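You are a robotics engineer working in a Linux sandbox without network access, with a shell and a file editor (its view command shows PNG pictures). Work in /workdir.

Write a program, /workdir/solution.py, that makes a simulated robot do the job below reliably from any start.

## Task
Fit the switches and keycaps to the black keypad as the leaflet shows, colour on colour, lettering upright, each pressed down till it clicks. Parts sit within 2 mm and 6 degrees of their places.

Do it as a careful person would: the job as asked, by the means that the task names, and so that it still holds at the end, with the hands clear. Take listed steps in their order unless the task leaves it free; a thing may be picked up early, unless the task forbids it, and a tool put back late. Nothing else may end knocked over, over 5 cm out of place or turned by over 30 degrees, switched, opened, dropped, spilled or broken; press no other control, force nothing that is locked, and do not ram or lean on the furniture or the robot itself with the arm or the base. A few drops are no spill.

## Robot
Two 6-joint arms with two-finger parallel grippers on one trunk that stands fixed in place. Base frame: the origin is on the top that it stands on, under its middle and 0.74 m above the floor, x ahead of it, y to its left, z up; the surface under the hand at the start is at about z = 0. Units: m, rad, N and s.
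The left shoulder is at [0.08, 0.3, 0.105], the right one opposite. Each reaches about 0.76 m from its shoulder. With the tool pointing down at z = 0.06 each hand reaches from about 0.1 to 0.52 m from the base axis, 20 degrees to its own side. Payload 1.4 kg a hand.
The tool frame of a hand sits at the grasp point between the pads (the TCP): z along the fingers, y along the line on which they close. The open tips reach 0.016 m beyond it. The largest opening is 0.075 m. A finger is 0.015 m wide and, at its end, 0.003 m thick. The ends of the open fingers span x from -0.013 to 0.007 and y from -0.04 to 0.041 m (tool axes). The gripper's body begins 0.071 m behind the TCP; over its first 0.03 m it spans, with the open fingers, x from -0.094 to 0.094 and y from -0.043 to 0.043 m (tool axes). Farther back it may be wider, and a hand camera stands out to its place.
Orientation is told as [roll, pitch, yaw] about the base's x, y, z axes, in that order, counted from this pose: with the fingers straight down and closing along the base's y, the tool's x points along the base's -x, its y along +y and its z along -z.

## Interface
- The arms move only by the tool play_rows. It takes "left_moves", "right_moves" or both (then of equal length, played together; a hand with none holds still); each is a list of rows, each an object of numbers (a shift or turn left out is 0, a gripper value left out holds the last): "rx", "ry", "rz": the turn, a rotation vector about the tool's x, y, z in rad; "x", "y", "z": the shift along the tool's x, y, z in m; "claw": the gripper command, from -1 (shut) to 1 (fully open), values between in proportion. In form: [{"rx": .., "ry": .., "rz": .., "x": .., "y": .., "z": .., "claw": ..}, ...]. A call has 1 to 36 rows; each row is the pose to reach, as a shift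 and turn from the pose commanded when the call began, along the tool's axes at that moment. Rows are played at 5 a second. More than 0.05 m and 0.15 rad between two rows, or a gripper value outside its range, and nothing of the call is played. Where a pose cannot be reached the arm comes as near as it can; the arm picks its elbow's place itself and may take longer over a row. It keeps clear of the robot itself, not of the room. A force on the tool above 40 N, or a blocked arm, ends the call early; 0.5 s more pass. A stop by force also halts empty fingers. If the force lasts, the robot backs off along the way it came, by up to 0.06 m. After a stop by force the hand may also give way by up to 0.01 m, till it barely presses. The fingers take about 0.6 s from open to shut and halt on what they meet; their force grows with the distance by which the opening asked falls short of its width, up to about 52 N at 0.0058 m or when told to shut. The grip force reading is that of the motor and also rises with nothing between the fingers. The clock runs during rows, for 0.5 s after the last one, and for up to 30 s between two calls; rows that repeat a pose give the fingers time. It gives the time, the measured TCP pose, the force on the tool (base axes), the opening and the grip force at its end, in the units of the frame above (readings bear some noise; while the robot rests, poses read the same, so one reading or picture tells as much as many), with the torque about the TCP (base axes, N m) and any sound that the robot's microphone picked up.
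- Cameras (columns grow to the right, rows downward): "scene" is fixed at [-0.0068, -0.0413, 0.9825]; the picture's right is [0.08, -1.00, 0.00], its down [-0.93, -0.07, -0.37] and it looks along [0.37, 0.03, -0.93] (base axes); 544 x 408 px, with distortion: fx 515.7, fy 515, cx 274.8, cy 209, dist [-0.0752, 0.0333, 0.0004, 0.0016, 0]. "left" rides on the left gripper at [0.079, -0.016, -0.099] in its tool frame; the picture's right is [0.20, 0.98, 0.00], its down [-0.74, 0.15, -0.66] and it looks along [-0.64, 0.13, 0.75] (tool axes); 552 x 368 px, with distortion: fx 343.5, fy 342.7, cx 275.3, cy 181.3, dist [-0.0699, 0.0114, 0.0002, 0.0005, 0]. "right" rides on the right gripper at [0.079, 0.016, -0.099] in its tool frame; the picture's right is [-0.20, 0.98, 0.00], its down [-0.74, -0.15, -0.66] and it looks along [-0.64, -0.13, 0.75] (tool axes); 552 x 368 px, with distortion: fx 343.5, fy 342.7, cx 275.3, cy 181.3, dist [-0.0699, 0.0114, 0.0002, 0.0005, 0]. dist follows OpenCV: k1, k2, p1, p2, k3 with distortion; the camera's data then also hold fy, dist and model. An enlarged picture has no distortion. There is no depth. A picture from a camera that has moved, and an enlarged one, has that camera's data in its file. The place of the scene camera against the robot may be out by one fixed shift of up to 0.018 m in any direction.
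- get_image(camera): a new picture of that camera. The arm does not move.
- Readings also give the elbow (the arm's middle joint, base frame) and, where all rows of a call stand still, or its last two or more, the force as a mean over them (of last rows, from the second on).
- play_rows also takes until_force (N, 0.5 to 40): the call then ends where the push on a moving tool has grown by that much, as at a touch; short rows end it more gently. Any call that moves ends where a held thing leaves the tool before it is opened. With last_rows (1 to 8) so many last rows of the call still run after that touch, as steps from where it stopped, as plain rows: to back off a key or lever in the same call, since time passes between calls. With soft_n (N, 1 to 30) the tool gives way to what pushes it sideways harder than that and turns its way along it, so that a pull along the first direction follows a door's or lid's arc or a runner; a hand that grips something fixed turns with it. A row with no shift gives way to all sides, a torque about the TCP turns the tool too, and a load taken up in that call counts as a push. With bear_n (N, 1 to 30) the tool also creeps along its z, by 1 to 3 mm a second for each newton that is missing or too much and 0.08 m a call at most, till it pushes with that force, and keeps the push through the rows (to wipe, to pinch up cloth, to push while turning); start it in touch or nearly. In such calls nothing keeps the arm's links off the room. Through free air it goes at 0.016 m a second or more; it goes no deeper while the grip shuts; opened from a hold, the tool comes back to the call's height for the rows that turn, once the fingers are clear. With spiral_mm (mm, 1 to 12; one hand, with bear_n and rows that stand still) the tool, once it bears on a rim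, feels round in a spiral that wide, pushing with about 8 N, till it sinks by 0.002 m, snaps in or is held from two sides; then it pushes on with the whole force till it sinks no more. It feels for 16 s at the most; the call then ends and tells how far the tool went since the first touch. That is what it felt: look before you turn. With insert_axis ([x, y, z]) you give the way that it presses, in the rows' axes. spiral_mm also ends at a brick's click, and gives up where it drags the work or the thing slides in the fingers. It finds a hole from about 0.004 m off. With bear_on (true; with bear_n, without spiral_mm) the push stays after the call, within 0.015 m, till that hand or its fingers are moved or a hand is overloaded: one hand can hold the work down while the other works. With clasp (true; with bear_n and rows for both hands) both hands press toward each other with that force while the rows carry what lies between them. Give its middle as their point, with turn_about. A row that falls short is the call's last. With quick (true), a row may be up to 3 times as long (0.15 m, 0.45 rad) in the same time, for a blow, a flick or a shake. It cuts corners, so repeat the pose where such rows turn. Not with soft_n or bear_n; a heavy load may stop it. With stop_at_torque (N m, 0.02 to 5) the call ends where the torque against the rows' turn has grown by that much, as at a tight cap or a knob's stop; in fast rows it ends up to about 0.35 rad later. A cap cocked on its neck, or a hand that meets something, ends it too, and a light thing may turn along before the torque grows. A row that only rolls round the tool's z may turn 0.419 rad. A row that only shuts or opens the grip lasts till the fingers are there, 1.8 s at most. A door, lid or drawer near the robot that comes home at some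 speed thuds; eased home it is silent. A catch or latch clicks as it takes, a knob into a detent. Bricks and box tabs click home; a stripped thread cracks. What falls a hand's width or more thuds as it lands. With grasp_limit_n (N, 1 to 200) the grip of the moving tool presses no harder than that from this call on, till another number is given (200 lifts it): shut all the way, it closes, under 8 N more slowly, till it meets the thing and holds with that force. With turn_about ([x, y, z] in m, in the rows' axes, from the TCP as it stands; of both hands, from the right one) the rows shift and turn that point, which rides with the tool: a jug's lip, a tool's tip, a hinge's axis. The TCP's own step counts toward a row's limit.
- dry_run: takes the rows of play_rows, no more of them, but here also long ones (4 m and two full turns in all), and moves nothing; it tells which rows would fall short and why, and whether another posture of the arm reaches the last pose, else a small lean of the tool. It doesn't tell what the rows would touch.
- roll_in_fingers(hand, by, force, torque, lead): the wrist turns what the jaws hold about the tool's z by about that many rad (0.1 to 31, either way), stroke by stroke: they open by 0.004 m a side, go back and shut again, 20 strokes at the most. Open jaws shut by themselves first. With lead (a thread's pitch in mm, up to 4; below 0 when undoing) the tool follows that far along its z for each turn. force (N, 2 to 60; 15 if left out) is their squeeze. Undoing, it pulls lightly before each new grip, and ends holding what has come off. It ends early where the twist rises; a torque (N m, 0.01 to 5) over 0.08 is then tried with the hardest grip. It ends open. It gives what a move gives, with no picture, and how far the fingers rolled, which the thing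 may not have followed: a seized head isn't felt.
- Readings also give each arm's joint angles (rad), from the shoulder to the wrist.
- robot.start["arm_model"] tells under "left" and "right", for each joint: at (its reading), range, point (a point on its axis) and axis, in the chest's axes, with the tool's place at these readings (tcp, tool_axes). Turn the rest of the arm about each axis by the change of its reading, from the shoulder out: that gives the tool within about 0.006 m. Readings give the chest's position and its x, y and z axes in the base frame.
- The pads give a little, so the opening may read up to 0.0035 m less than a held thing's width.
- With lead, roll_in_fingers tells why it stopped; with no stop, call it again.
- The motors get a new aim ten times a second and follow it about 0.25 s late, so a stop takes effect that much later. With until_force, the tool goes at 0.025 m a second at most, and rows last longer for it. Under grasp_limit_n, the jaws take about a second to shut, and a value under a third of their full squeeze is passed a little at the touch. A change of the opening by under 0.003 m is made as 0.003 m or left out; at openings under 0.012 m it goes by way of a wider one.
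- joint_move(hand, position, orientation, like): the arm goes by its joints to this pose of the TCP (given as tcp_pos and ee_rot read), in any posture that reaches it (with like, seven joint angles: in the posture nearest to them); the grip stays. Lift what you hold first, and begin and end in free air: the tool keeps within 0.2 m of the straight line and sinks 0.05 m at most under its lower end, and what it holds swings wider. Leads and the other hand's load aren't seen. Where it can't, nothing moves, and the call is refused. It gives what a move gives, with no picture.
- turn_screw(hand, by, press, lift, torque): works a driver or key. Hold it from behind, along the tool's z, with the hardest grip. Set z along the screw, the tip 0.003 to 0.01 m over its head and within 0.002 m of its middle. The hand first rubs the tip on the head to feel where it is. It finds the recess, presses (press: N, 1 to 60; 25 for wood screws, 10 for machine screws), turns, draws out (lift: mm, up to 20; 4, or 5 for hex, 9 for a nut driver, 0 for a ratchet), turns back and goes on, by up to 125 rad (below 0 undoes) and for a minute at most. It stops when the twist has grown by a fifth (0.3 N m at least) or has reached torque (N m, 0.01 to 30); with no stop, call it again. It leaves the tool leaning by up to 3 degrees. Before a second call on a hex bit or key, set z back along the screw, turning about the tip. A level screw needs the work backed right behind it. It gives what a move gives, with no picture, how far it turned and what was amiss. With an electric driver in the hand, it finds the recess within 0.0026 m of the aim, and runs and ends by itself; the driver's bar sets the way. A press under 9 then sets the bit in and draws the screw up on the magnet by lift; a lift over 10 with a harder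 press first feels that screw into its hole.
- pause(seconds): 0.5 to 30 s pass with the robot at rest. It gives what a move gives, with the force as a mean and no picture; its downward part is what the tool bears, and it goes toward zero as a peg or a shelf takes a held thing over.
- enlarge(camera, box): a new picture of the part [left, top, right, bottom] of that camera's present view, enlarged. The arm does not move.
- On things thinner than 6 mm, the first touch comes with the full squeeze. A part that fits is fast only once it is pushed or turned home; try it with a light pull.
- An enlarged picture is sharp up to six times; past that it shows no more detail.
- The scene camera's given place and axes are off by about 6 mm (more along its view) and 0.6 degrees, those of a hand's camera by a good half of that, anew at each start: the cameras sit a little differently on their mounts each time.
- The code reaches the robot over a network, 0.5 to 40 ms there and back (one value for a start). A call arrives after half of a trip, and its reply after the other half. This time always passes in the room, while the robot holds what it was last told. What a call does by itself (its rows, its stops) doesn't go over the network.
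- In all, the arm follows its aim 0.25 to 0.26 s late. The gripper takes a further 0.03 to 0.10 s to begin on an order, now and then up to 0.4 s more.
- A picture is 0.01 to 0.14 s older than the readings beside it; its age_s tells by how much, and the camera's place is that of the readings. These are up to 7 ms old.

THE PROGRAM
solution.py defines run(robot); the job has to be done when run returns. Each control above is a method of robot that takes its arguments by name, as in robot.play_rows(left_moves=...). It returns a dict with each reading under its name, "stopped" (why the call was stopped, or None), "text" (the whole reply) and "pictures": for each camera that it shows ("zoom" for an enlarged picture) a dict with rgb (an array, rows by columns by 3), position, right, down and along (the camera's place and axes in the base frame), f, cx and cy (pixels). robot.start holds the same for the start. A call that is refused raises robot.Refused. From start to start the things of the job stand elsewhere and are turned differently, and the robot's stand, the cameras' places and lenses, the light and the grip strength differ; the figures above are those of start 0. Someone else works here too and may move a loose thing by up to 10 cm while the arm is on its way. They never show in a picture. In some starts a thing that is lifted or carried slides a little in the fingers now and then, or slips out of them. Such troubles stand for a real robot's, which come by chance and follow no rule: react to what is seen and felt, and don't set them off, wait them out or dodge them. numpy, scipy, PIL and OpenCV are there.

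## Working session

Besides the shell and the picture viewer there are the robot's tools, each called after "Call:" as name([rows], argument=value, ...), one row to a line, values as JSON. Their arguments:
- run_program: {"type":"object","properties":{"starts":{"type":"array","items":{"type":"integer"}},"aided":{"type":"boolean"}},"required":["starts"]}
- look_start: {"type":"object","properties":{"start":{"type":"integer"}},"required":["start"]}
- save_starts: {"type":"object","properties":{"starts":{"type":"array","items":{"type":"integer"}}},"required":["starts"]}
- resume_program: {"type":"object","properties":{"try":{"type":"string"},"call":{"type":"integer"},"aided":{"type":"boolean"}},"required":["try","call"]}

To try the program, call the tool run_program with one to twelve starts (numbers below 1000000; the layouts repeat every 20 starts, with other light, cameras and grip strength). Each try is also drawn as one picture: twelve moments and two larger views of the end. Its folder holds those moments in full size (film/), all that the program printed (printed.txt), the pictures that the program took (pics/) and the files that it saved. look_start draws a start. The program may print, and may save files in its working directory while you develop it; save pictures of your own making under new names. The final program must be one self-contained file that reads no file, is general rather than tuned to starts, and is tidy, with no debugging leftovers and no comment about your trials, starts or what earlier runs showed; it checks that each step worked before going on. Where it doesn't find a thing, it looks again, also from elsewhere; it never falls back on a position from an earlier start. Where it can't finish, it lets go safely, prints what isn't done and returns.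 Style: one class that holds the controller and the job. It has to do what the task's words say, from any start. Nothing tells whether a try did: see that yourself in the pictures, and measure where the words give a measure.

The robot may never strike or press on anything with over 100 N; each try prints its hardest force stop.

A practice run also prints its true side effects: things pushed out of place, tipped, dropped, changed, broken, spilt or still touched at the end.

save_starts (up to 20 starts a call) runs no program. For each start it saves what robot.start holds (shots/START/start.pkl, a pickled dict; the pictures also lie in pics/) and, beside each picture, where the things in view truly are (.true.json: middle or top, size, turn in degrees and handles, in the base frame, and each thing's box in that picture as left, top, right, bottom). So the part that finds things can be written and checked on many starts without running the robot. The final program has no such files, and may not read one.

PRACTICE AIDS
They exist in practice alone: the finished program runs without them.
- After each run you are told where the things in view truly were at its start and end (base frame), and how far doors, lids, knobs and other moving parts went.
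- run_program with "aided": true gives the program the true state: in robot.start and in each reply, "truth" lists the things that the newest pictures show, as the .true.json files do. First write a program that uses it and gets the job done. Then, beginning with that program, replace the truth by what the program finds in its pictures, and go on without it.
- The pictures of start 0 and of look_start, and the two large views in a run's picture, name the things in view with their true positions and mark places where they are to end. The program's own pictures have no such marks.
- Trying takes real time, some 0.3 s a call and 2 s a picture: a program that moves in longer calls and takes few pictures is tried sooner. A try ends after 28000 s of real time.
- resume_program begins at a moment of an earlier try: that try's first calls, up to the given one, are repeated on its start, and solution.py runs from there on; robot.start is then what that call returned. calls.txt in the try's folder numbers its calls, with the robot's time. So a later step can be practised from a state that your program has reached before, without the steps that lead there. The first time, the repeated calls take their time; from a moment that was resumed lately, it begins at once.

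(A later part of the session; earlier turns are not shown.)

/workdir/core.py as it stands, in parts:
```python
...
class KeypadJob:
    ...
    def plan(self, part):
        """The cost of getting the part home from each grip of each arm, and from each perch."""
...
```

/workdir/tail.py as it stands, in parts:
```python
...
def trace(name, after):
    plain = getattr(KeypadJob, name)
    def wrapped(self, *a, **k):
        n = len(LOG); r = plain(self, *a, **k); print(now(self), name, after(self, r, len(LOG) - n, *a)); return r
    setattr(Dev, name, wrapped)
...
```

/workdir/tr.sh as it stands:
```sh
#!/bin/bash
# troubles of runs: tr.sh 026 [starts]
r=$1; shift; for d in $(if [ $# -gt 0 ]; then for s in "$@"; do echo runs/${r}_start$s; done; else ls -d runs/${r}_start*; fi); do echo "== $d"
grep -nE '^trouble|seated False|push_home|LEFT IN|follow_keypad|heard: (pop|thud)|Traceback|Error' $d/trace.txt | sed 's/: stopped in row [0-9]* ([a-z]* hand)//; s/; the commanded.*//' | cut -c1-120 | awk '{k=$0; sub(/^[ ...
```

Call:
run_program(starts=[3,5,17,18,19,20,21,22,27,29], aided=true)

```text
start 3: the program ran to its end; ended at 1386 s after 691 calls; force stops 0; side effects: none; picture: runs/031_start3/film.png
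truly, at the start (base frame, m): red key switch middle [0.354, -0.167, 0.013], turned -43.0 degrees; red keycap middle [0.385, -0.334, 0.012], turned 41.0 degrees; yellow key switch middle [0.303, 0.167, 0.013], turned -30.0 degrees; yellow keycap middle [0.363, -0.069, 0.012], turned 12.0 degrees; green key switch middle [0.39, -0.235, 0.013], turned -152.0 degrees; green keycap middle [0.399, -0.091, 0.012], turned -144.0 degrees; blue key switch middle [0.297, -0.243, 0.013], turned 92.0 degrees; blue keycap middle [0.414, -0.29, 0.012], turned -67.0 degrees; orange key switch middle [0.31, -0.017, 0.013], turned -39.0 degrees; orange keycap middle [0.422, -0.359, 0.012], turned -11.0 degrees; keypad case middle [0.295, -0.13, 0.022], turned -90.0 degrees; grey job board middle [0.305, -0.13, 0.008], turned -90.0 degrees; keypad leaflet middle [0.58, -0.13, 0.133], turned -90.0 degrees
truly, at the end (base frame, m): red keycap middle [0.295, -0.078, 0.039], turned -90.0 degrees; yellow keycap middle [0.295, -0.098, 0.039], turned -90.0 degrees; green keycap middle [0.295, -0.118, 0.039], turned -90.0 degrees; blue keycap middle [0.295, -0.138, 0.039], turned -91.0 degrees; orange keycap middle [0.295, -0.158, 0.039], turned -90.0 degrees; keypad case middle [0.295, -0.13, 0.022], turned -90.0 degrees; grey job board middle [0.305, -0.13, 0.008], turned -90.0 degrees; keypad leaflet middle [0.58, -0.13, 0.133], turned -90.0 degrees
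real 1427 cpu 146 1386s #691 not done 0

start 5: the program ran to its end; ended at 1190 s after 635 calls; force stops 0; side effects: none; picture: runs/031_start5/film.png
truly, at the start (base frame, m): red key switch middle [0.36, -0.028, 0.013], turned -166.0 degrees; red keycap middle [0.43, -0.096, 0.012], turned -49.0 degrees; yellow key switch middle [0.358, 0.111, 0.014], turned -2.0 degrees; yellow keycap middle [0.443, -0.306, 0.012], turned -73.0 degrees; green key switch middle [0.349, 0.028, 0.013], turned 168.0 degrees; green keycap middle [0.409, -0.143, 0.012], turned 113.0 degrees; blue key switch middle [0.44, 0.064, 0.013], turned 108.0 degrees; blue keycap middle [0.371, -0.318, 0.012], turned 131.0 degrees; orange key switch middle [0.319, -0.021, 0.013], turned -172.0 degrees; orange keycap middle [0.333, -0.467, 0.012], turned 36.0 degrees; keypad case middle [0.345, -0.13, 0.022], turned -90.0 degrees; grey job board middle [0.355, -0.13, 0.008], turned -90.0 degrees; keypad leaflet middle [0.63, -0.127, 0.133], turned -89.0 degrees
truly, at the end (base frame, m): red keycap middle [0.345, -0.078, 0.039], turned -90.0 degrees; yellow keycap middle [0.345, -0.098, 0.039], turned -90.0 degrees; green keycap middle [0.345, -0.118, 0.039], turned -90.0 degrees; blue key switch middle [0.345, -0.138, 0.029], turned 90.0 degrees; blue keycap middle [0.345, -0.138, 0.039], turned -90.0 degrees; orange key switch middle [0.345, -0.158, 0.029], turned 90.0 degrees; orange keycap middle [0.345, -0.158, 0.039], turned -90.0 degrees; keypad case middle [0.345, -0.13, 0.022], turned -90.0 degrees; grey job board middle [0.355, -0.13, 0.008], turned -90.0 degrees; keypad leaflet middle [0.63, -0.127, 0.133], turned -89.0 degrees
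real 1233 cpu 110 1190s #635 not done 0

start 17: the program ran to its end; ended at 1198 s after 625 calls; force stops 0; side effects: none; picture: runs/031_start17/film.png
truly, at the start (base frame, m): red key switch middle [0.408, -0.164, 0.013], turned 12.0 degrees; red keycap middle [0.324, -0.21, 0.012], turned 40.0 degrees; yellow key switch middle [0.419, 0.175, 0.013], turned 67.0 degrees; yellow keycap middle [0.436, -0.093, 0.012], turned 61.0 degrees; green key switch middle [0.318, 0.056, 0.013], turned 138.0 degrees; green keycap middle [0.465, -0.051, 0.012], turned -96.0 degrees; blue key switch middle [0.459, 0.047, 0.013], turned -108.0 degrees; blue keycap middle [0.435, -0.28, 0.012], turned 78.0 degrees; orange key switch middle [0.476, 0.114, 0.013], turned -54.0 degrees; orange keycap middle [0.409, -0.379, 0.012], turned 95.0 degrees; keypad case middle [0.345, -0.08, 0.022], turned -90.0 degrees; grey job board middle [0.355, -0.08, 0.008], turned -90.0 degrees; keypad leaflet middle [0.63, -0.08, 0.133], turned -90.0 degrees
truly, at the end (base frame, m): red keycap middle [0.345, -0.028, 0.039], turned -90.0 degrees; yellow key switch middle [0.345, -0.048, 0.029], turned 91.0 degrees; yellow keycap middle [0.345, -0.048, 0.039], turned -90.0 degrees; green keycap middle [0.345, -0.068, 0.039], turned -90.0 degrees; blue keycap middle [0.345, -0.088, 0.039], turned -90.0 degrees; orange key switch middle [0.345, -0.108, 0.029], turned 90.0 degrees; orange keycap middle [0.345, -0.108, 0.039], turned -90.0 degrees; keypad case middle [0.345, -0.08, 0.022], turned -90.0 degrees; grey job board middle [0.355, -0.08, 0.008], turned -90.0 degrees
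real 1204 cpu 110 1198s #625 not done 0

start 18: the program ran to its end; ended at 1435 s after 714 calls; force stops 0; side effects: none; picture: runs/031_start18/film.png
truly, at the start (base frame, m): red key switch middle [0.373, 0.028, 0.013], turned -122.0 degrees; red keycap middle [0.329, -0.133, 0.012], turned 31.0 degrees; yellow key switch middle [0.356, 0.317, 0.013], turned 23.0 degrees; yellow keycap middle [0.404, -0.105, 0.012], turned -15.0 degrees; green keycap middle [0.414, -0.049, 0.012], turned 159.0 degrees; blue key switch middle [0.359, -0.084, 0.013], turned 68.0 degrees; blue keycap middle [0.428, 0.072, 0.012], turned 65.0 degrees; orange key switch middle [0.299, 0.164, 0.013], turned 165.0 degrees; orange keycap middle [0.415, -0.264, 0.012], turned 105.0 degrees; keypad case middle [0.295, -0.03, 0.022], turned -90.0 degrees; grey job board middle [0.305, -0.03, 0.008], turned -90.0 degrees; keypad leaflet middle [0.58, -0.03, 0.133], turned -90.0 degrees
truly, at the end (base frame, m): red keycap middle [0.295, 0.022, 0.039], turned -90.0 degrees; yellow key switch middle [0.295, 0.002, 0.029], turned 90.0 degrees; yellow keycap middle [0.295, 0.002, 0.039], turned -90.0 degrees; green keycap middle [0.295, -0.018, 0.039], turned -91.0 degrees; blue keycap middle [0.295, -0.038, 0.039], turned -90.0 degrees; orange key switch middle [0.295, -0.058, 0.029], turned 90.0 degrees; orange keycap middle [0.295, -0.058, 0.039], turned -90.0 degrees; keypad case middle [0.295, -0.03, 0.022], turned -90.0 degrees; grey job board middle [0.305, -0.03, 0.008], turned -90.0 degrees; keypad leaflet middle [0.58, -0.03, 0.133], turned -90.0 degrees
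real 1431 cpu 129 1435s #714 not done 0

start 19: the program ran to its end; ended at 1326 s after 693 calls; force stops 0; side effects: none; picture: runs/031_start19/film.png
truly, at the start (base frame, m): red key switch middle [0.468, 0.109, 0.013], turned 54.0 degrees; red keycap middle [0.403, -0.111, 0.012], turned 98.0 degrees; yellow key switch middle [0.395, 0.24, 0.013], turned -63.0 degrees; yellow keycap middle [0.479, -0.244, 0.012], turned -16.0 degrees; green key switch middle [0.451, 0.05, 0.013], turned 153.0 degrees; green keycap middle [0.339, -0.265, 0.012], turned -107.0 degrees; blue key switch middle [0.44, -0.177, 0.013], turned -171.0 degrees; blue keycap middle [0.344, -0.197, 0.012], turned -73.0 degrees; orange key switch middle [0.419, -0.046, 0.013], turned -103.0 degrees; orange keycap middle [0.402, -0.368, 0.012], turned 94.0 degrees; keypad case middle [0.345, -0.08, 0.022], turned -90.0 degrees; grey job board middle [0.355, -0.08, 0.008], turned -90.0 degrees; keypad leaflet middle [0.63, -0.08, 0.133], turned -90.0 degrees
truly, at the end (base frame, m): red key switch middle [0.345, -0.028, 0.029], turned 90.0 degrees; red keycap middle [0.345, -0.028, 0.039], turned -90.0 degrees; yellow key switch middle [0.345, -0.048, 0.029], turned 90.0 degrees; yellow keycap middle [0.345, -0.048, 0.039], turned -90.0 degrees; green keycap middle [0.345, -0.068, 0.039], turned -89.0 degrees; blue keycap middle [0.345, -0.088, 0.039], turned -90.0 degrees; orange key switch middle [0.345, -0.108, 0.029], turned 91.0 degrees; orange keycap middle [0.345, -0.108, 0.039], turned -90.0 degrees; keypad case middle [0.345, -0.08, 0.022], turned -90.0 degrees; grey job board middle [0.355, -0.08, 0.008], turned -90.0 degrees
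real 1422 cpu 128 1326s #693 not done 0

start 20: the program ran to its end; ended at 1206 s after 643 calls; force stops 0; side effects: none; picture: runs/031_start20/film.png
truly, at the start (base frame, m): red key switch middle [0.461, -0.097, 0.013], turned 127.0 degrees; red keycap middle [0.473, -0.16, 0.012], turned -84.0 degrees; yellow key switch middle [0.432, 0.195, 0.013], turned 24.0 degrees; yellow keycap middle [0.469, -0.331, 0.012], turned 88.0 degrees; green key switch middle [0.413, 0.014, 0.013], turned -179.0 degrees; green keycap middle [0.42, -0.261, 0.012], turned -77.0 degrees; blue key switch middle [0.461, -0.22, 0.013], turned 138.0 degrees; blue keycap middle [0.347, -0.236, 0.012], turned -26.0 degrees; orange key switch middle [0.445, -0.043, 0.013], turned 119.0 degrees; orange keycap middle [0.417, -0.448, 0.012], turned 95.0 degrees; keypad case middle [0.345, -0.13, 0.022], turned -90.0 degrees; grey job board middle [0.355, -0.13, 0.008], turned -90.0 degrees; keypad leaflet middle [0.63, -0.13, 0.133], turned -90.0 degrees
truly, at the end (base frame, m): red keycap middle [0.345, -0.078, 0.039], turned -90.0 degrees; yellow key switch middle [0.345, -0.098, 0.029], turned 90.0 degrees; yellow keycap middle [0.345, -0.098, 0.039], turned -90.0 degrees; green key switch middle [0.345, -0.118, 0.029], turned 90.0 degrees; green keycap middle [0.345, -0.118, 0.039], turned -90.0 degrees; blue key switch middle [0.345, -0.138, 0.029], turned 90.0 degrees; blue keycap middle [0.345, -0.138, 0.039], turned -90.0 degrees; orange key switch middle [0.345, -0.158, 0.029], turned 89.0 degrees; orange keycap middle [0.345, -0.158, 0.039], turned -90.0 degrees; keypad case middle [0.345, -0.13, 0.022], turned -90.0 degrees; grey job board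 middle [0.355, -0.13, 0.008], turned -90.0 degrees; keypad leaflet middle [0.63, -0.13, 0.133], turned -90.0 degrees
real 1223 cpu 125 1206s #643 not done 0

start 21: the program ran to its end; ended at 1198 s after 617 calls; force stops 0; side effects: none; picture: runs/031_start21/film.png
truly, at the start (base frame, m): red key switch middle [0.352, 0.054, 0.013], turned -60.0 degrees; red keycap middle [0.412, -0.203, 0.012], turned 70.0 degrees; yellow key switch middle [0.397, 0.227, 0.013], turned 156.0 degrees; yellow keycap middle [0.318, -0.277, 0.012], turned -40.0 degrees; green key switch middle [0.298, 0.132, 0.013], turned -105.0 degrees; green keycap middle [0.402, -0.07, 0.012], turned -67.0 degrees; blue key switch middle [0.426, 0.144, 0.013], turned -22.0 degrees; blue keycap middle [0.34, 0.018, 0.012], turned -93.0 degrees; orange key switch middle [0.373, -0.213, 0.013], turned 69.0 degrees; orange keycap middle [0.312, -0.394, 0.012], turned -40.0 degrees; keypad case middle [0.295, -0.08, 0.022], turned -90.0 degrees; grey job board middle [0.305, -0.08, 0.008], turned -90.0 degrees; keypad leaflet middle [0.58, -0.08, 0.133], turned -90.0 degrees
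truly, at the end (base frame, m): red keycap middle [0.295, -0.028, 0.039], turned -90.0 degrees; yellow key switch middle [0.295, -0.048, 0.029], turned 90.0 degrees; yellow keycap middle [0.295, -0.048, 0.039], turned -90.0 degrees; green keycap middle [0.295, -0.068, 0.039], turned -90.0 degrees; blue key switch middle [0.295, -0.088, 0.029], turned 90.0 degrees; blue keycap middle [0.295, -0.088, 0.039], turned -90.0 degrees; orange key switch middle [0.295, -0.108, 0.029], turned -90.0 degrees; orange keycap middle [0.295, -0.108, 0.039], turned -90.0 degrees; keypad case middle [0.295, -0.08, 0.022], turned -90.0 degrees; grey job board middle [0.305, -0.08, 0.008], turned -90.0 degrees; keypad leaflet middle [0.58, -0.08, 0.133], turned -90.0 degrees
real 1262 cpu 126 1198s #617 not done 0

start 22: the program ran to its end; ended at 1114 s after 564 calls; force stops 0; side effects: none; picture: runs/031_start22/film.png
truly, at the start (base frame, m): red key switch middle [0.39, -0.044, 0.013], turned 80.0 degrees; red keycap middle [0.373, -0.287, 0.012], turned 104.0 degrees; yellow key switch middle [0.3, 0.179, 0.013], turned 71.0 degrees; yellow keycap middle [0.317, -0.214, 0.012], turned 73.0 degrees; green key switch middle [0.296, 0.06, 0.013], turned -53.0 degrees; green keycap middle [0.317, 0.02, 0.012], turned 125.0 degrees; blue key switch middle [0.354, 0.1, 0.013], turned 124.0 degrees; blue keycap middle [0.381, -0.081, 0.012], turned 162.0 degrees; orange key switch middle [0.317, -0.181, 0.013], turned -36.0 degrees; orange keycap middle [0.361, -0.363, 0.012], turned -72.0 degrees; keypad case middle [0.295, -0.08, 0.022], turned -90.0 degrees; grey job board middle [0.305, -0.08, 0.008], turned -90.0 degrees; keypad leaflet middle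 [0.58, -0.08, 0.133], turned -90.0 degrees
truly, at the end (base frame, m): red keycap middle [0.295, -0.028, 0.039], turned -91.0 degrees; yellow keycap middle [0.295, -0.048, 0.039], turned -90.0 degrees; green keycap middle [0.295, -0.068, 0.039], turned -90.0 degrees; blue keycap middle [0.295, -0.088, 0.039], turned -89.0 degrees; orange key switch middle [0.295, -0.108, 0.029], turned -90.0 degrees; orange keycap middle [0.295, -0.108, 0.039], turned -90.0 degrees; keypad case middle [0.295, -0.08, 0.022], turned -90.0 degrees; grey job board middle [0.305, -0.08, 0.008], turned -90.0 degrees; keypad leaflet middle [0.58, -0.08, 0.133], turned -90.0 degrees
real 1161 cpu 110 1114s #564 not done 0

start 27: the program ran to its end; ended at 2447 s after 1138 calls; force stops 0; side effects: none; picture: runs/031_start27/film.png
truly, at the start (base frame, m): red key switch middle [0.412, 0.048, 0.013], turned 21.0 degrees; red keycap middle [0.412, -0.302, 0.012], turned -36.0 degrees; yellow key switch middle [0.338, 0.221, 0.013], turned 146.0 degrees; yellow keycap middle [0.476, -0.211, 0.012], turned 77.0 degrees; green key switch middle [0.317, -0.226, 0.013], turned 150.0 degrees; green keycap middle [0.449, -0.023, 0.012], turned -151.0 degrees; blue key switch middle [0.466, 0.133, 0.013], turned 13.0 degrees; blue keycap middle [0.468, -0.257, 0.012], turned -99.0 degrees; orange key switch middle [0.41, -0.036, 0.013], turned 17.0 degrees; orange keycap middle [0.333, -0.386, 0.012], turned -46.0 degrees; keypad case middle [0.345, -0.08, 0.022], turned -90.0 degrees; grey job board middle [0.355, -0.08, 0.008], turned -90.0 degrees; keypad leaflet middle [0.63, -0.08, 0.133], turned -90.0 degrees
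truly, at the end (base frame, m): red keycap middle [0.344, -0.028, 0.039], turned -91.0 degrees; yellow key switch middle [0.345, -0.048, 0.029], turned 91.0 degrees; yellow keycap middle [0.267, -0.012, 0.012], turned 179.0 degrees; green keycap middle [0.345, -0.068, 0.039], turned -90.0 degrees; blue key switch middle [0.345, -0.088, 0.029], turned 91.0 degrees; blue keycap middle [0.345, -0.088, 0.039], turned -90.0 degrees; orange keycap middle [0.345, -0.108, 0.039], turned -89.0 degrees; keypad case middle [0.345, -0.08, 0.022], turned -90.0 degrees; grey job board middle [0.355, -0.08, 0.008], turned -90.0 degrees
real 2148 cpu 239 2447s #1138 not done 1

start 29: the program ran to its end; ended at 1377 s after 705 calls; force stops 0; side effects: none; picture: runs/031_start29/film.png
truly, at the start (base frame, m): red key switch middle [0.455, -0.134, 0.013], turned -118.0 degrees; red keycap middle [0.418, -0.224, 0.012], turned 144.0 degrees; yellow key switch middle [0.446, 0.157, 0.013], turned -140.0 degrees; yellow keycap middle [0.477, -0.271, 0.012], turned -72.0 degrees; green key switch middle [0.318, 0.042, 0.013], turned -1.0 degrees; green keycap middle [0.344, -0.271, 0.012], turned -29.0 degrees; blue key switch middle [0.399, -0.183, 0.013], turned 11.0 degrees; blue keycap middle [0.415, -0.267, 0.012], turned 143.0 degrees; orange key switch middle [0.478, -0.101, 0.013], turned -69.0 degrees; orange keycap middle [0.398, -0.347, 0.012], turned -95.0 degrees; keypad case middle [0.345, -0.08, 0.022], turned -90.0 degrees; grey job board middle [0.355, -0.08, 0.008], turned -90.0 degrees; keypad leaflet middle [0.63, -0.08, 0.133], turned -90.0 degrees
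truly, at the end (base frame, m): red keycap middle [0.345, -0.028, 0.039], turned -90.0 degrees; yellow key switch middle [0.345, -0.048, 0.029], turned 91.0 degrees; yellow keycap middle [0.345, -0.048, 0.039], turned -90.0 degrees; green keycap middle [0.345, -0.068, 0.039], turned -90.0 degrees; blue keycap middle [0.345, -0.088, 0.039], turned -90.0 degrees; orange key switch middle [0.345, -0.108, 0.029], turned 91.0 degrees; orange keycap middle [0.345, -0.108, 0.039], turned -90.0 degrees; keypad case middle [0.345, -0.08, 0.022], turned -90.0 degrees; grey job board middle [0.355, -0.08, 0.008], turned -90.0 degrees
real 1425 cpu 128 1377s #705 not done 0
```

```bash
cd /workdir && cp core.py core_v6.py && N=16 ./tr.sh 031; grep -c . runs/031_start27/trace.txt; grep -n "advance yellow cap" runs/031_start27/trace.txt | head -3
```

```text
== runs/031_start17
387:1129s #588 check_seat blue cap seated False clicked True height 0.91
392:1133s #592 push_home True
== runs/031_start18
22:trouble: the hand did not come over it
230:trouble: it caught on the rim of its socket
== runs/031_start19
137: 544s #273 check_seat yellow switch seated False clicked False height -0.33
141: 548s #277 check_seat yellow switch seated False clicked False height -0.14
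153: 571s #290 push_home True
345:trouble: it caught on the rim of its socket
== runs/031_start20
70: 321s #170 check_seat red switch seated False clicked False height 0.10
74: 324s #174 check_seat red switch seated False clicked False height -0.16
86: 351s #188 push_home True
111:trouble: it is no longer where it was
331:trouble: the right arm was stopped: the held thing left the tool
== runs/031_start21
242: 769s #387 check_seat orange switch seated False clicked False height 1.52
246: 773s #391 check_seat orange switch seated False clicked False height 1.57
256: 794s #402 push_home True
== runs/031_start22
== runs/031_start27
332:trouble: the right arm was stopped: the held thing left the tool
343:trouble: it cannot be put down as planned
359:trouble: the hand did not come over it
   x13
512:trouble: it cannot be put down as planned
528:trouble: the hand did not come over it
   x3
== runs/031_start29
91:trouble: it cannot be put down as planned
== runs/031_start3
73: 319s #162 check_seat red switch seated False clicked False height 0.95
77: 323s #166 check_seat red switch seated False clicked False height 0.95
87: 354s #180 push_home True
== runs/031_start5
21:trouble: the right arm was stopped: the held thing left the tool
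148:trouble: it caught on the rim of its socket
430:1138s #611 check_seat orange cap seated False clicked False height 0.32
434:1142s #615 check_seat orange cap seated False clicked False height 0.21
446:1181s #633 push_home True
663
323:1088s #529 -- advance yellow cap
330:1113s #539 -- advance yellow cap
333:1119s #540 -- advance yellow cap
```

```bash
cd /workdir && sed -n '323,372p;500,530p' runs/031_start27/trace.txt | cut -c1-160; sed -n 12,30p runs/031_start18/trace.txt | cut -c1-160
```

```text
1088s #529 -- advance yellow cap
1088s #529 choose_grip right at [-0.  0.  4.] lean -0 side -0.0 hand tilt 0 yaw -103
1101s #534 note yellow cap [ 473.9 -212.6    7.8    0.2   77.5] gap -1.0 F score 0.97 TRUE [0.476, -0.211, 0.012] yaw 77.0 tilt 0
1101s #534 choose_grip right at [-0. -0.  4.] lean -0 side -0.0 hand tilt 0 yaw -103
1108s #536 align 1 tries, left [ 0.  -0.1 -0.2 -0.   0.2 -0. ]
1113s #538 withdraw calls 1 kept
1113s #539 measure_held at [1.1 1.  0. ] lean -0 side -14.5 open 18.2 score 0.93 fits 3 TRUE [0.476, -0.211, 0.038] yaw 77.0 tilt 15
1113s #539 -- advance yellow cap
  #540 play_rows stopped in row 23 (right hand): the held thing left the tool; the commanded pose is now the measured one ['stopped in row 23 (right hand): the 
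trouble: the right arm was stopped: stopped in row 23 (right hand): the held thing left the tool; the commanded pose is now the measured one
1119s #540 -- advance yellow cap
1133s #549 note yellow cap [ 416.7 -112.8   17.8   97.7 -107.4] gap -0.5  score 0.89 TRUE [0.415, -0.117, 0.015] yaw -106.0 tilt 99
1133s #549 choose_grip right at [-5.2  0.   1. ] lean 60 side 0.0 hand tilt 38 yaw 76
1141s #553 note yellow cap [ 414.2 -111.5   17.3   98.6 -105.7] gap -0.0  score 0.92 TRUE [0.415, -0.117, 0.015] yaw -106.0 tilt 99
1141s #553 choose_grip right at [-5.2  0.   1. ] lean 60 side -0.0 hand tilt 39 yaw 74
1151s #556 align 2 tries, left [-0.9  0.1  0.1  0.2  0.2  0. ]
1155s #558 withdraw calls 1 kept
1155s #559 measure_held at [-6.6 -0.1  1.9] lean 60 side 0.1 open 17.5 score 0.93 fits 3 TRUE [0.413, -0.118, 0.039] yaw -106.0 tilt 99
1155s #559 -- advance yellow cap
1163s #562 measure_held at [-6.2  0.   1.4] lean 60 side -0.1 open 17.5 score 0.96 fits 3 TRUE [0.265, -0.093, 0.039] yaw 120.0 tilt 26
trouble: it cannot be put down as planned
1163s #562 -- advance yellow cap
1167s #564 withdraw calls 1 kept
1174s #569 measure_held at [-6.4 -0.   1.7] lean 60 side -0.0 open 17.5 score 0.90 fits 3 TRUE [0.262, 0.091, 0.042] yaw 151.0 tilt 61
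1178s #570 align 0 tries, left [-0.6 -0.6 -0.5 -0.1 -0.1  0.1]
1186s #575 note yellow cap [276.5  78.9  19.4 179.5   4.8] gap -0.2  score 1.00 TRUE [0.28, 0.08, 0.012] yaw -30.0 tilt 180
1186s #575 -- advance yellow cap
1186s #575 choose_grip right at [-3.  -0.  -3.2] lean 150 side -0.0 hand tilt 30 yaw 151
1193s #579 note yellow cap [276.8  78.1  19.3 179.9  98.3] gap 0.3  score 0.92 TRUE [0.28, 0.08, 0.012] yaw -30.0 tilt 180
1193s #579 choose_grip left at [-3.4 -0.  -2.9] lean 145 side 0.0 hand tilt 35 yaw -120
1211s #585 note yellow cap [276.9  78.9  19.4 179.7 179.6] gap 0.6  score 0.91 TRUE [0.28, 0.08, 0.012] yaw -30.0 tilt 180
1211s #585 choose_grip right at [ 3.4 -0.  -2.9] lean -145 side -0.0 hand tilt -35 yaw 151
1229s #591 note yellow cap [276.6  77.   19.4 179.7 -34.5] gap 1.3  score 1.00 TRUE [0.28, 0.08, 0.012] yaw -30.0 tilt 180
1229s #591 choose_grip right at [-3.  -0.  -3.2] lean 150 side -0.0 hand tilt 30 yaw 150
1235s #595 note yellow cap [276.3  78.   19.3 179.9 175.8] gap 0.7  score 0.93 TRUE [0.28, 0.08, 0.012] yaw -30.0 tilt 180
1235s #595 choose_grip right at [ 3.4  0.  -2.9] lean -145 side -0.0 hand tilt -35 yaw 150
trouble: the hand did not come over it
1235s #595 -- advance yellow cap
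1240s #598 choose_grip right at [ 3.4  0.  -2.9] lean -145 side -0.0 hand tilt -35 yaw 150
1247s #602 note yellow cap [276.2  77.3  19.4 179.5 -63.8] gap 1.1  score 1.00 TRUE [0.28, 0.08, 0.012] yaw -30.0 tilt 180
1247s #602 choose_grip right at [-3.9  0.  -2.6] lean 140 side 0.0 hand tilt 40 yaw 150
1253s #606 note yellow cap [ 276.4   77.3   19.4  179.5 -142.5] gap 0.7  score 0.87 TRUE [0.28, 0.08, 0.012] yaw -30.0 tilt 180
1253s #606 choose_grip left at [ 3.4  0.  -2.9] lean -145 side 0.0 hand tilt -35 yaw -119
1271s #612 note yellow cap [275.7  80.3  19.5 178.9  48.8] gap 1.1  score 1.00 TRUE [0.28, 0.08, 0.012] yaw -30.0 tilt 180
1271s #612 choose_grip left at [-4.6  0.  -1.9] lean 130 side -0.0 hand tilt 49 yaw -120
1278s #616 note yellow cap [ 276.1   78.5   19.4  179.3 -174.7] gap 0.5  score 0.96 TRUE [0.28, 0.08, 0.012] yaw -30.0 tilt 180
1278s #616 choose_grip right at [ 3.4 -0.  -2.9] lean -145 side 0.0 hand tilt -34 yaw 151
trouble: the hand did not come over it
1278s #616 -- advance yellow cap
1283s #619 choose_grip right at [ 3.4 -0.  -2.9] lean -145 side 0.0 hand tilt -34 yaw 151
1888s #882 measure_held at [-4.4  0.4 -3.6] lean 139 side -1.8 open 17.1 score 0.86 fits 3 TRUE [0.261, -0.178, 0.037] yaw -120.0 tilt 113
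1894s #884 align 1 tries, left [-0.2 -0.1  0.5 -0.1  0.1 -0.1]
1903s #889 note yellow cap [ 264.1 -181.6   19.   109.1  149.8] gap 1.7  score 0.89 TRUE [0.262, -0.177, 0.015] yaw -120.0 tilt 110
1903s #889 -- advance yellow cap
1903s #889 choose_grip right at [-5.2 -0.   1. ] lean 60 side 0.0 hand tilt 49 yaw -30
1911s #893 note yellow cap [ 265.3 -181.8   19.2  110.9  150.9] gap -0.4  score 0.75 TRUE [0.262, -0.177, 0.015] yaw -120.0 tilt 110
1911s #893 choose_grip right at [-5.2  0.   5. ] lean 60 side -0.0 hand tilt 51 yaw -29
1918s #895 align 1 tries, left [ 0.6  0.3  0.7  0.1 -0.1  0.1]
1922s #897 withdraw calls 1 kept
1922s #898 measure_held at [-7.1 -0.1  4.5] lean 61 side 0.7 open 17.5 score 0.85 fits 3 TRUE [0.262, -0.18, 0.041] yaw -120.0 tilt 112
1922s #898 -- advance yellow cap
1931s #901 measure_held at [-6.5 -0.1  3.7] lean 62 side 0.8 open 17.5 score 0.88 fits 3 TRUE [0.265, -0.179, 0.039] yaw -150.0 tilt 26
trouble: it cannot be put down as planned
1931s #901 -- advance yellow cap
1935s #903 withdraw calls 1 kept
1949s #909 measure_held at [-6.7 -0.1  3.8] lean 62 side 0.6 open 17.5 score 0.89 fits 3 TRUE [0.262, 0.087, 0.045] yaw 60.0 tilt 62
1956s #911 align 1 tries, left [ 0.4  0.4  0.  -0.4  0.  -0.1]
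1965s #916 note yellow cap [275.4  78.9  19.3 179.7 -19.2] gap 0.2  score 1.00 TRUE [0.28, 0.079, 0.012] yaw 59.0 tilt 180
1965s #916 -- advance yellow cap
1965s #916 choose_grip right at [-3.9  0.  -2.6] lean 140 side 0.0 hand tilt 40 yaw 149
1972s #920 note yellow cap [ 275.7   76.9   19.4  179.7 -151.1] gap 0.3  score 0.91 TRUE [0.28, 0.079, 0.012] yaw 59.0 tilt 180
1972s #920 choose_grip right at [-3.9 -0.  -2.6] lean 140 side -0.0 hand tilt 40 yaw 59
1979s #924 note yellow cap [277.8  77.4  19.3 179.9 157.1] gap 0.4  score 0.92 TRUE [0.28, 0.079, 0.012] yaw 59.0 tilt 180
1979s #924 choose_grip right at [ 3.4  0.  -2.9] lean -145 side -0.0 hand tilt -35 yaw 149
1987s #928 note yellow cap [276.   77.4  19.4 179.6 -34.5] gap 1.1  score 1.00 TRUE [0.28, 0.079, 0.012] yaw 59.0 tilt 180
1987s #928 choose_grip right at [-3.9 -0.  -2.6] lean 140 side -0.0 hand tilt 40 yaw 149
1993s #932 note yellow cap [ 275.7   76.2   19.4  179.6 -148.8] gap 0.7  score 0.91 TRUE [0.28, 0.079, 0.012] yaw 59.0 tilt 180
1993s #932 choose_grip right at [-3.9 -0.  -2.6] lean 140 side 0.0 hand tilt 40 yaw 59
trouble: the hand did not come over it
1993s #932 -- advance yellow cap
1998s #935 choose_grip right at [-4.2  0.  -2.2] lean 135 side 0.0 hand tilt 45 yaw 59
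 190s #96  -- advance red switch
 190s #96  choose_grip right at [-0.3 -0.   2.1] lean 65 side -0.0 hand tilt 37 yaw 56
 199s #100 note red switch [ 368.5   11.2   14.9  103.  -124.8] gap 0.9  score 0.85 TRUE [0.373, 0.028, 0.013] yaw -122.0 tilt 102
 199s #100 choose_grip left at [0.3 0.  2.1] lean -80 side -0.0 hand tilt -23 yaw -125
 214s #105 note red switch [ 368.8   13.1   14.8  102.2 -124.8] gap 0.5  score 0.87 TRUE [0.373, 0.028, 0.013] yaw -122.0 tilt 102
 214s #105 choose_grip right at [-0.3 -0.   2.1] lean 65 side -0.0 hand tilt 37 yaw 55
 229s #110 note red switch [ 369.3   10.8   14.8  102.9 -124.9] gap 0.8  score 0.87 TRUE [0.373, 0.028, 0.013] yaw -122.0 tilt 102
 229s #110 choose_grip left at [0.3 0.  2.1] lean -80 side 0.0 hand tilt -23 yaw -125
 243s #115 note red switch [ 369.1   12.1   14.8  102.1 -124.8] gap 0.5  score 0.88 TRUE [0.373, 0.028, 0.013] yaw -122.0 tilt 102
 243s #115 choose_grip right at [-0.3  0.   2.1] lean 65 side -0.0 hand tilt 37 yaw 55
trouble: the hand did not come over it
 243s #115 -- advance red switch
 248s #118 choose_grip right at [-0.3  0.   2.1] lean 65 side -0.0 hand tilt 37 yaw 55
 263s #123 note red switch [ 369.6   10.8   14.8  102.8 -124.9] gap 0.6  score 0.88 TRUE [0.373, 0.028, 0.013] yaw -122.0 tilt 102
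 263s #123 choose_grip right at [-0.3 -0.   3.6] lean 65 side 0.0 hand tilt 38 yaw 55
 267s #124 align 0 tries, left [-0.2  1.  -0.5  0.2  0.   0.5]
 272s #126 withdraw calls 1 kept
 272s #127 measure_held at [-0.7 -0.5  4.3] lean 65 side 0.7 open 14.8 score 0.78 fits 3 TRUE [0.375, 0.026, 0.034] yaw -147.0 tilt 102
 272s #127 -- advance red switch
```

```bash
cd /workdir && sed -n '56,87p' runs/031_start3/trace.txt | cut -c1-150; sed -n '120,153p' runs/031_start19/trace.txt | cut -c1-150 | grep -v measure_;  sed -n '222,256p' runs/031_start21/trace.txt | cut -c1-150 | grep -v measure_key
```

```text
 306s #147 measure_held at [ 1.  -0.2  1.9] lean 7 side -5.7 open 13.9 score 0.80 fits 3 TRUE [0.295, -0.078, 0.03] yaw -90.0 tilt 1
 306s #148 measure_keypad [-1.   1.9 -0.8 -0.1 -0.1  0.3] score 0.98
 306s #148 stand_off [-0.2 -0.3  1. ]
   push [-0.6  1.2 -0.1 -0.7  0.6  0.2] [0.5, 0.6, 14.1] open 13.9
 308s #150 measure_held at [ 1.  -0.2  1.9] lean 7 side -5.7 open 13.9 score 0.81 fits 3 TRUE [0.295, -0.078, 0.03] yaw -90.0 tilt 1
 308s #151 measure_keypad [-1.6  2.1 -1.5 -0.1 -0.   0.2] score 0.98
 308s #151 stand_off [-0.2 -0.3  0.9]
   push [-0.8  1.2 -0.6 -0.6  0.7  0.2] [1.0, -0.1, 16.8] open 13.9
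 311s #153 measure_held at [ 1.  -0.3  1.9] lean 7 side -5.6 open 13.9 score 0.79 fits 3 TRUE [0.295, -0.078, 0.03] yaw -90.0 tilt 1
 311s #154 measure_keypad [-1.8  2.1 -2.  -0.1  0.   0.2] score 0.98
 311s #154 stand_off [-0.2 -0.3  0.8]
   push [-1.5  1.8 -1.2 -0.6  0.8  0.3] [1.2, -0.1, 23.3] open 13.9
 313s #156 measure_held at [ 1.  -0.3  1.9] lean 7 side -5.5 open 13.9 score 0.80 fits 3 TRUE [0.295, -0.078, 0.029] yaw -90.0 tilt 1
 313s #157 measure_keypad [-2.4  2.7 -2.5 -0.   0.1  0.2] score 0.98
 313s #157 stand_off [-0.2 -0.3  0.8]
 319s #161 note red switch [296.3 -82.   28.7   0.2  89.2] gap 0.0  score 0.85 TRUE [0.295, -0.078, 0.03] yaw -90.0 tilt 0
 319s #162 measure_keypad [-0.6  1.1 -0.5 -0.2 -0.2  0.4] score 0.99
 319s #162 check_seat red switch seated False clicked False height 0.95
 319s #162 -- advance red switch
 323s #165 note red switch [297.3 -82.7  28.4   0.1 -91.4] gap 0.0  score 0.79 TRUE [0.295, -0.078, 0.03] yaw -90.0 tilt 0
 323s #166 measure_keypad [-0.   0.4 -0.9 -0.2 -0.1 -0.1] score 0.98
 323s #166 check_seat red switch seated False clicked False height 0.95
 342s #172 align 4 tries, left [ 0.  -0.5  0.2 -0.2  0.  -0.1]
   push [-0.4 -0.7  2.6 -0.5  0.5 -0.1] [-0.8, -2.2, 2.3] open 0.0
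   push [-0.5 -0.7  1.6 -0.5  0.6 -0.1] [-0.7, 0.3, 9.2] open 0.0
   push [-0.4 -0.9  1.5 -0.5  0.6 -0.2] [-0.7, -1.0, 8.3] open 0.0
  #176 play_rows None ['heard: snap']
   push [-0.9 -0.2  0.2 -0.5  0.7 -0.2] [-0.4, 0.1, 12.2] open 0.0
 354s #179 note red switch [297.5 -83.   27.    0.2 -91.5] gap 0.0  score 0.78 TRUE [0.295, -0.078, 0.029] yaw -90.0 tilt 0
 354s #180 measure_keypad [ 0.   0.  -1.  -0.2 -0.1 -0.3] score 0.98
 354s #180 check_seat red switch seated True clicked True height -0.00
 354s #180 push_home True
 531s #259 stand_off [-0.2 -0.4  1. ]
   push [-0.6  0.8 -1.3 -0.5  0.8 -0.1] [0.0, 0.4, 10.8] open 14.5
 533s #262 stand_off [-0.1 -0.3  0.8]
   push [-0.6  1.1 -2.3 -0.4  0.9  0.1] [0.8, 1.1, 18.9] open 14.6
 536s #265 stand_off [-0.  -0.1  0.1]
   push [-0.7  1.5 -2.8 -0.4  1.   0.1] [0.9, 0.7, 22.1] open 14.5
 538s #268 stand_off [-0.  -0.  -0.2]
 544s #272 note yellow switch [338.7 -50.8  26.3   0.4 -90.7] gap 0.0  score 0.70 TRUE [0.345, -0.048, 0.029] yaw 90.0 tilt 0
 544s #273 check_seat yellow switch seated False clicked False height -0.33
 544s #273 -- advance yellow switch
 548s #276 note yellow switch [338.4 -50.2  26.6   0.5  -0.6] gap 0.0  score 0.69 TRUE [0.345, -0.048, 0.029] yaw 90.0 tilt 0
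 548s #277 check_seat yellow switch seated False clicked False height -0.14
 553s #279 align 0 tries, left [ 0.7 -0.3  0.   0.1 -0.  -0.1]
   push [-1.  -0.5  0.9 -0.6  0.6  0.1] [0.4, -0.1, 2.7] open 0.0
   push [-0.7 -1.1 -0.3 -0.5  0.7 -0.1] [0.2, 0.4, 7.3] open 0.0
   push [-0.7 -1.2 -0.2 -0.5  0.8 -0.1] [0.1, 1.5, 8.4] open 0.0
   push [-1.3 -0.8 -1.1 -0.4  0.9 -0.1] [0.3, -0.1, 12.9] open 0.0
   push [-1.4 -0.1 -1.7 -0.4  0.9 -0.1] [-0.5, 0.5, 17.1] open 0.0
   push [-1.6 -0.1 -2.4 -0.3  1.  -0.1] [-0.6, 0.3, 21.4] open 0.0
   push [-2.8 -0.6 -4.1 -0.5  1.3 -0.1] [-1.3, 0.1, 26.7] open 0.0
 571s #289 note yellow switch [338.8 -50.3  26.2   0.5 -90.6] gap 0.0  score 0.71 TRUE [0.345, -0.048, 0.029] yaw 90.0 tilt 0
 571s #290 check_seat yellow switch seated True clicked False height -0.15
 571s #290 push_home True
   push [-1.2 -2.4  1.7 -1.2  1.1  0. ] [-0.9, -0.5, 3.1] open 14.6
   push [-1.6 -1.2  1.1 -1.3  1.   0.2] [-2.4, -1.5, 7.3] open 14.6
   push [-1.6 -1.2  1.1 -1.3  1.   0.2] [-1.5, -0.7, 8.6] open 14.6
 755s #372 measure_held at [ 1.3 -0.1  0.2] lean 1 side 3.2 open 14.6 score 0.78 fits 3 TRUE [0.295, -0.108, 0.03] yaw -90.0 tilt 0
 755s #373 stand_off [-0.2  0.1  1.4]
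   push [-1.9 -0.7  0.7 -1.1  1.1  0.2] [0.0, -1.2, 13.7] open 14.6
 758s #375 measure_held at [ 1.4 -0.   0.1] lean 1 side 3.2 open 14.6 score 0.80 fits 3 TRUE [0.295, -0.108, 0.03] yaw -90.0 tilt 0
 758s #376 stand_off [-0.2 -0.   1.4]
   push [-2.  -0.5  0.2 -1.1  1.2  0.2] [-0.3, -1.9, 17.7] open 14.6
 760s #378 measure_held at [ 1.3 -0.1  0.2] lean 1 side 3.1 open 14.6 score 0.77 fits 3 TRUE [0.295, -0.108, 0.03] yaw -90.0 tilt 0
 760s #379 stand_off [-0.2  0.1  1.3]
   push [-2.3 -0.2 -0.1 -1.1  1.1  0.3] [0.2, -0.6, 22.3] open 14.6
 763s #381 measure_held at [ 1.4 -0.1  0.1] lean 1 side 3.3 open 14.6 score 0.80 fits 3 TRUE [0.295, -0.108, 0.03] yaw -90.0 tilt 0
 763s #382 stand_off [-0.2 -0.   1.4]
 769s #386 note orange switch [ 303.1 -110.3   26.     0.2  -90.3] gap 0.0  score 0.77 TRUE [0.295, -0.108, 0.03] yaw -90.0 tilt 0
 769s #387 check_seat orange switch seated False clicked False height 1.52
 769s #387 -- advance orange switch
 773s #390 note orange switch [ 304.3 -111.    25.8    0.6  -90.3] gap 0.0  score 0.74 TRUE [0.295, -0.108, 0.03] yaw -90.0 tilt 0
 773s #391 check_seat orange switch seated False clicked False height 1.57
 782s #394 align 1 tries, left [ 0.3  0.3  0.3  0.  -0.1  0.2]
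   push [-0.6 -0.9  2.7 -0.6  0.4 -0. ] [-1.1, 0.4, 3.8] open 0.0
   push [-1.2 -0.2  1.9 -0.6  0.5  0.2] [-0.2, -0.5, 9.5] open 0.0
   push [-1.4 -0.   2.  -0.7  0.5  0.2] [-0.7, -0.2, 9.2] open 0.0
  #398 play_rows None ['heard: snap']
   push [-1.1 -0.   0.7 -0.6  0.5  0.2] [-0.1, 0.5, 15.2] open 0.0
 794s #401 note orange switch [ 304.1 -110.2   24.5    0.3  -90.3] gap 0.0  score 0.76 TRUE [0.295, -0.108, 0.029] yaw -90.0 tilt 0
 794s #402 check_seat orange switch seated True clicked True height -0.03
 794s #402 push_home True
```

```bash
cd /workdir && python - <<'E'
import glob, re, numpy as np
rows = []
for f in sorted(glob.glob('runs/0[23]*_start*/trace.txt')):
    if not re.search('02[46]|03', f) or '030_start5' in f or '030_start3' in f: continue
    L = open(f).read().split('\n'); plan = None; last = None
    for i, l in enumerate(L):
        if 'choose_grip' in l: plan = l
        if 'measure_held' in l:
            last = l
            if plan:
                p = np.array(plan.split('[')[1].split(']')[0].split(), float); h = np.array(l.split('[')[1].split(']')[0].split(), float)
                rows.append((f[5:17], i, float(l.split('open ')[1].split()[0]), float(plan.split('lean ')[1].split()[0]), float(l.split('side ')[1].split()[0]), p, h - p)); plan = None
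        if l.startswith('trouble') and 'left the tool' in l: print(f[5:17], i, 'LOST after', L[i-2][:60], '|', last and last[11:90])
caps = [r for r in rows if r[2] > 16]; sw = [r for r in rows if r[2] < 16]
for name, R in (('cap', caps), ('switch', sw)):
    print(name, len(R), 'side', np.percentile([abs(r[4]) for r in R], [50, 75, 90, 97, 100]), 'dz', np.percentile([r[6][2] for r in R], [0, 10, 50, 90, 100]), 'dx', np.percentile([r[6][0] for r in R], [0, 10, 50, 90, 100]))
for r in rows:
    if abs(r[4]) > 8: print(r)
E
```

```text
030_start4/t 71 LOST after  594s #172 -- advance yellow switch | measure_held at [ 2.   0.  -0.8] lean -75 side 0.0 open 14.5 score 0.81 fits 2 
031_start20/ 330 LOST after  953s #504 -- advance yellow cap | measure_held at [-1.4 -0.1  3.6] lean -0 side 0.2 open 17.2 score 0.89 fits 3 T
031_start27/ 331 LOST after 1113s #539 -- advance yellow cap | measure_held at [1.1 1.  0. ] lean -0 side -14.5 open 18.2 score 0.93 fits 3 TR
031_start5/t 20 LOST after  198s #99  -- advance red switch | measure_held at [0.  0.1 0.1] lean 65 side 0.1 open 14.7 score 0.76 fits 3 TRUE
cap 151 side [ 0.8  3.1  5.9  8.9 14.5] dz [-4.7 -2.7 -1.1  0.1  1.3] dx [-3.7 -1.7 -0.3  1.8  4.7]
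switch 357 side [ 0.5    1.1    3.     5.528 10.3  ] dz [-3.  -1.5 -0.5  0.4 15. ] dx [-9.5  -1.74 -0.3   1.2   3.5 ]
('026_start1/t', 14, 14.4, 65.0, 8.1, array([-0.3,  0. ,  2.1]), array([-1. ,  0.4, -1.3]))
('026_start11/', 22, 13.9, -0.0, 8.5, array([0. , 0. , 2.3]), array([-0.2,  0.2, -1. ]))
('026_start11/', 211, 17.7, -5.0, 9.0, array([0.5, 0. , 4. ]), array([-0.7, -0.7, -3.6]))
('026_start5/t', 204, 17.8, -0.0, 9.3, array([ 0., -0.,  4.]), array([-0.2, -0.7, -3. ]))
('026_start8/t', 190, 17.8, 10.0, 8.8, array([-1. ,  0. ,  3.9]), array([ 0.6, -0.6, -3.3]))
('026_start8/t', 238, 17.8, -10.0, 8.5, array([1. , 0. , 3.9]), array([-1.9, -0.6, -2.6]))
('030_start15/', 103, 14.5, -0.0, -10.0, array([0. , 0. , 2.3]), array([-1.2,  0. , -1.6]))
('031_start17/', 287, 17.9, -0.0, -9.5, array([-0.,  0.,  4.]), array([ 1.8,  0.7, -4.7]))
('031_start22/', 298, 17.8, -10.0, -9.4, array([ 1. , -0. ,  5.9]), array([-1.9,  0.6, -3.8]))
('031_start27/', 328, 18.2, -0.0, -14.5, array([-0., -0.,  4.]), array([ 1.1,  1. , -4. ]))
('031_start3/t', 150, 14.3, 0.0, 10.3, array([ 0. , -0. ,  2.3]), array([ 2.3, -0.1, -0.8]))
```

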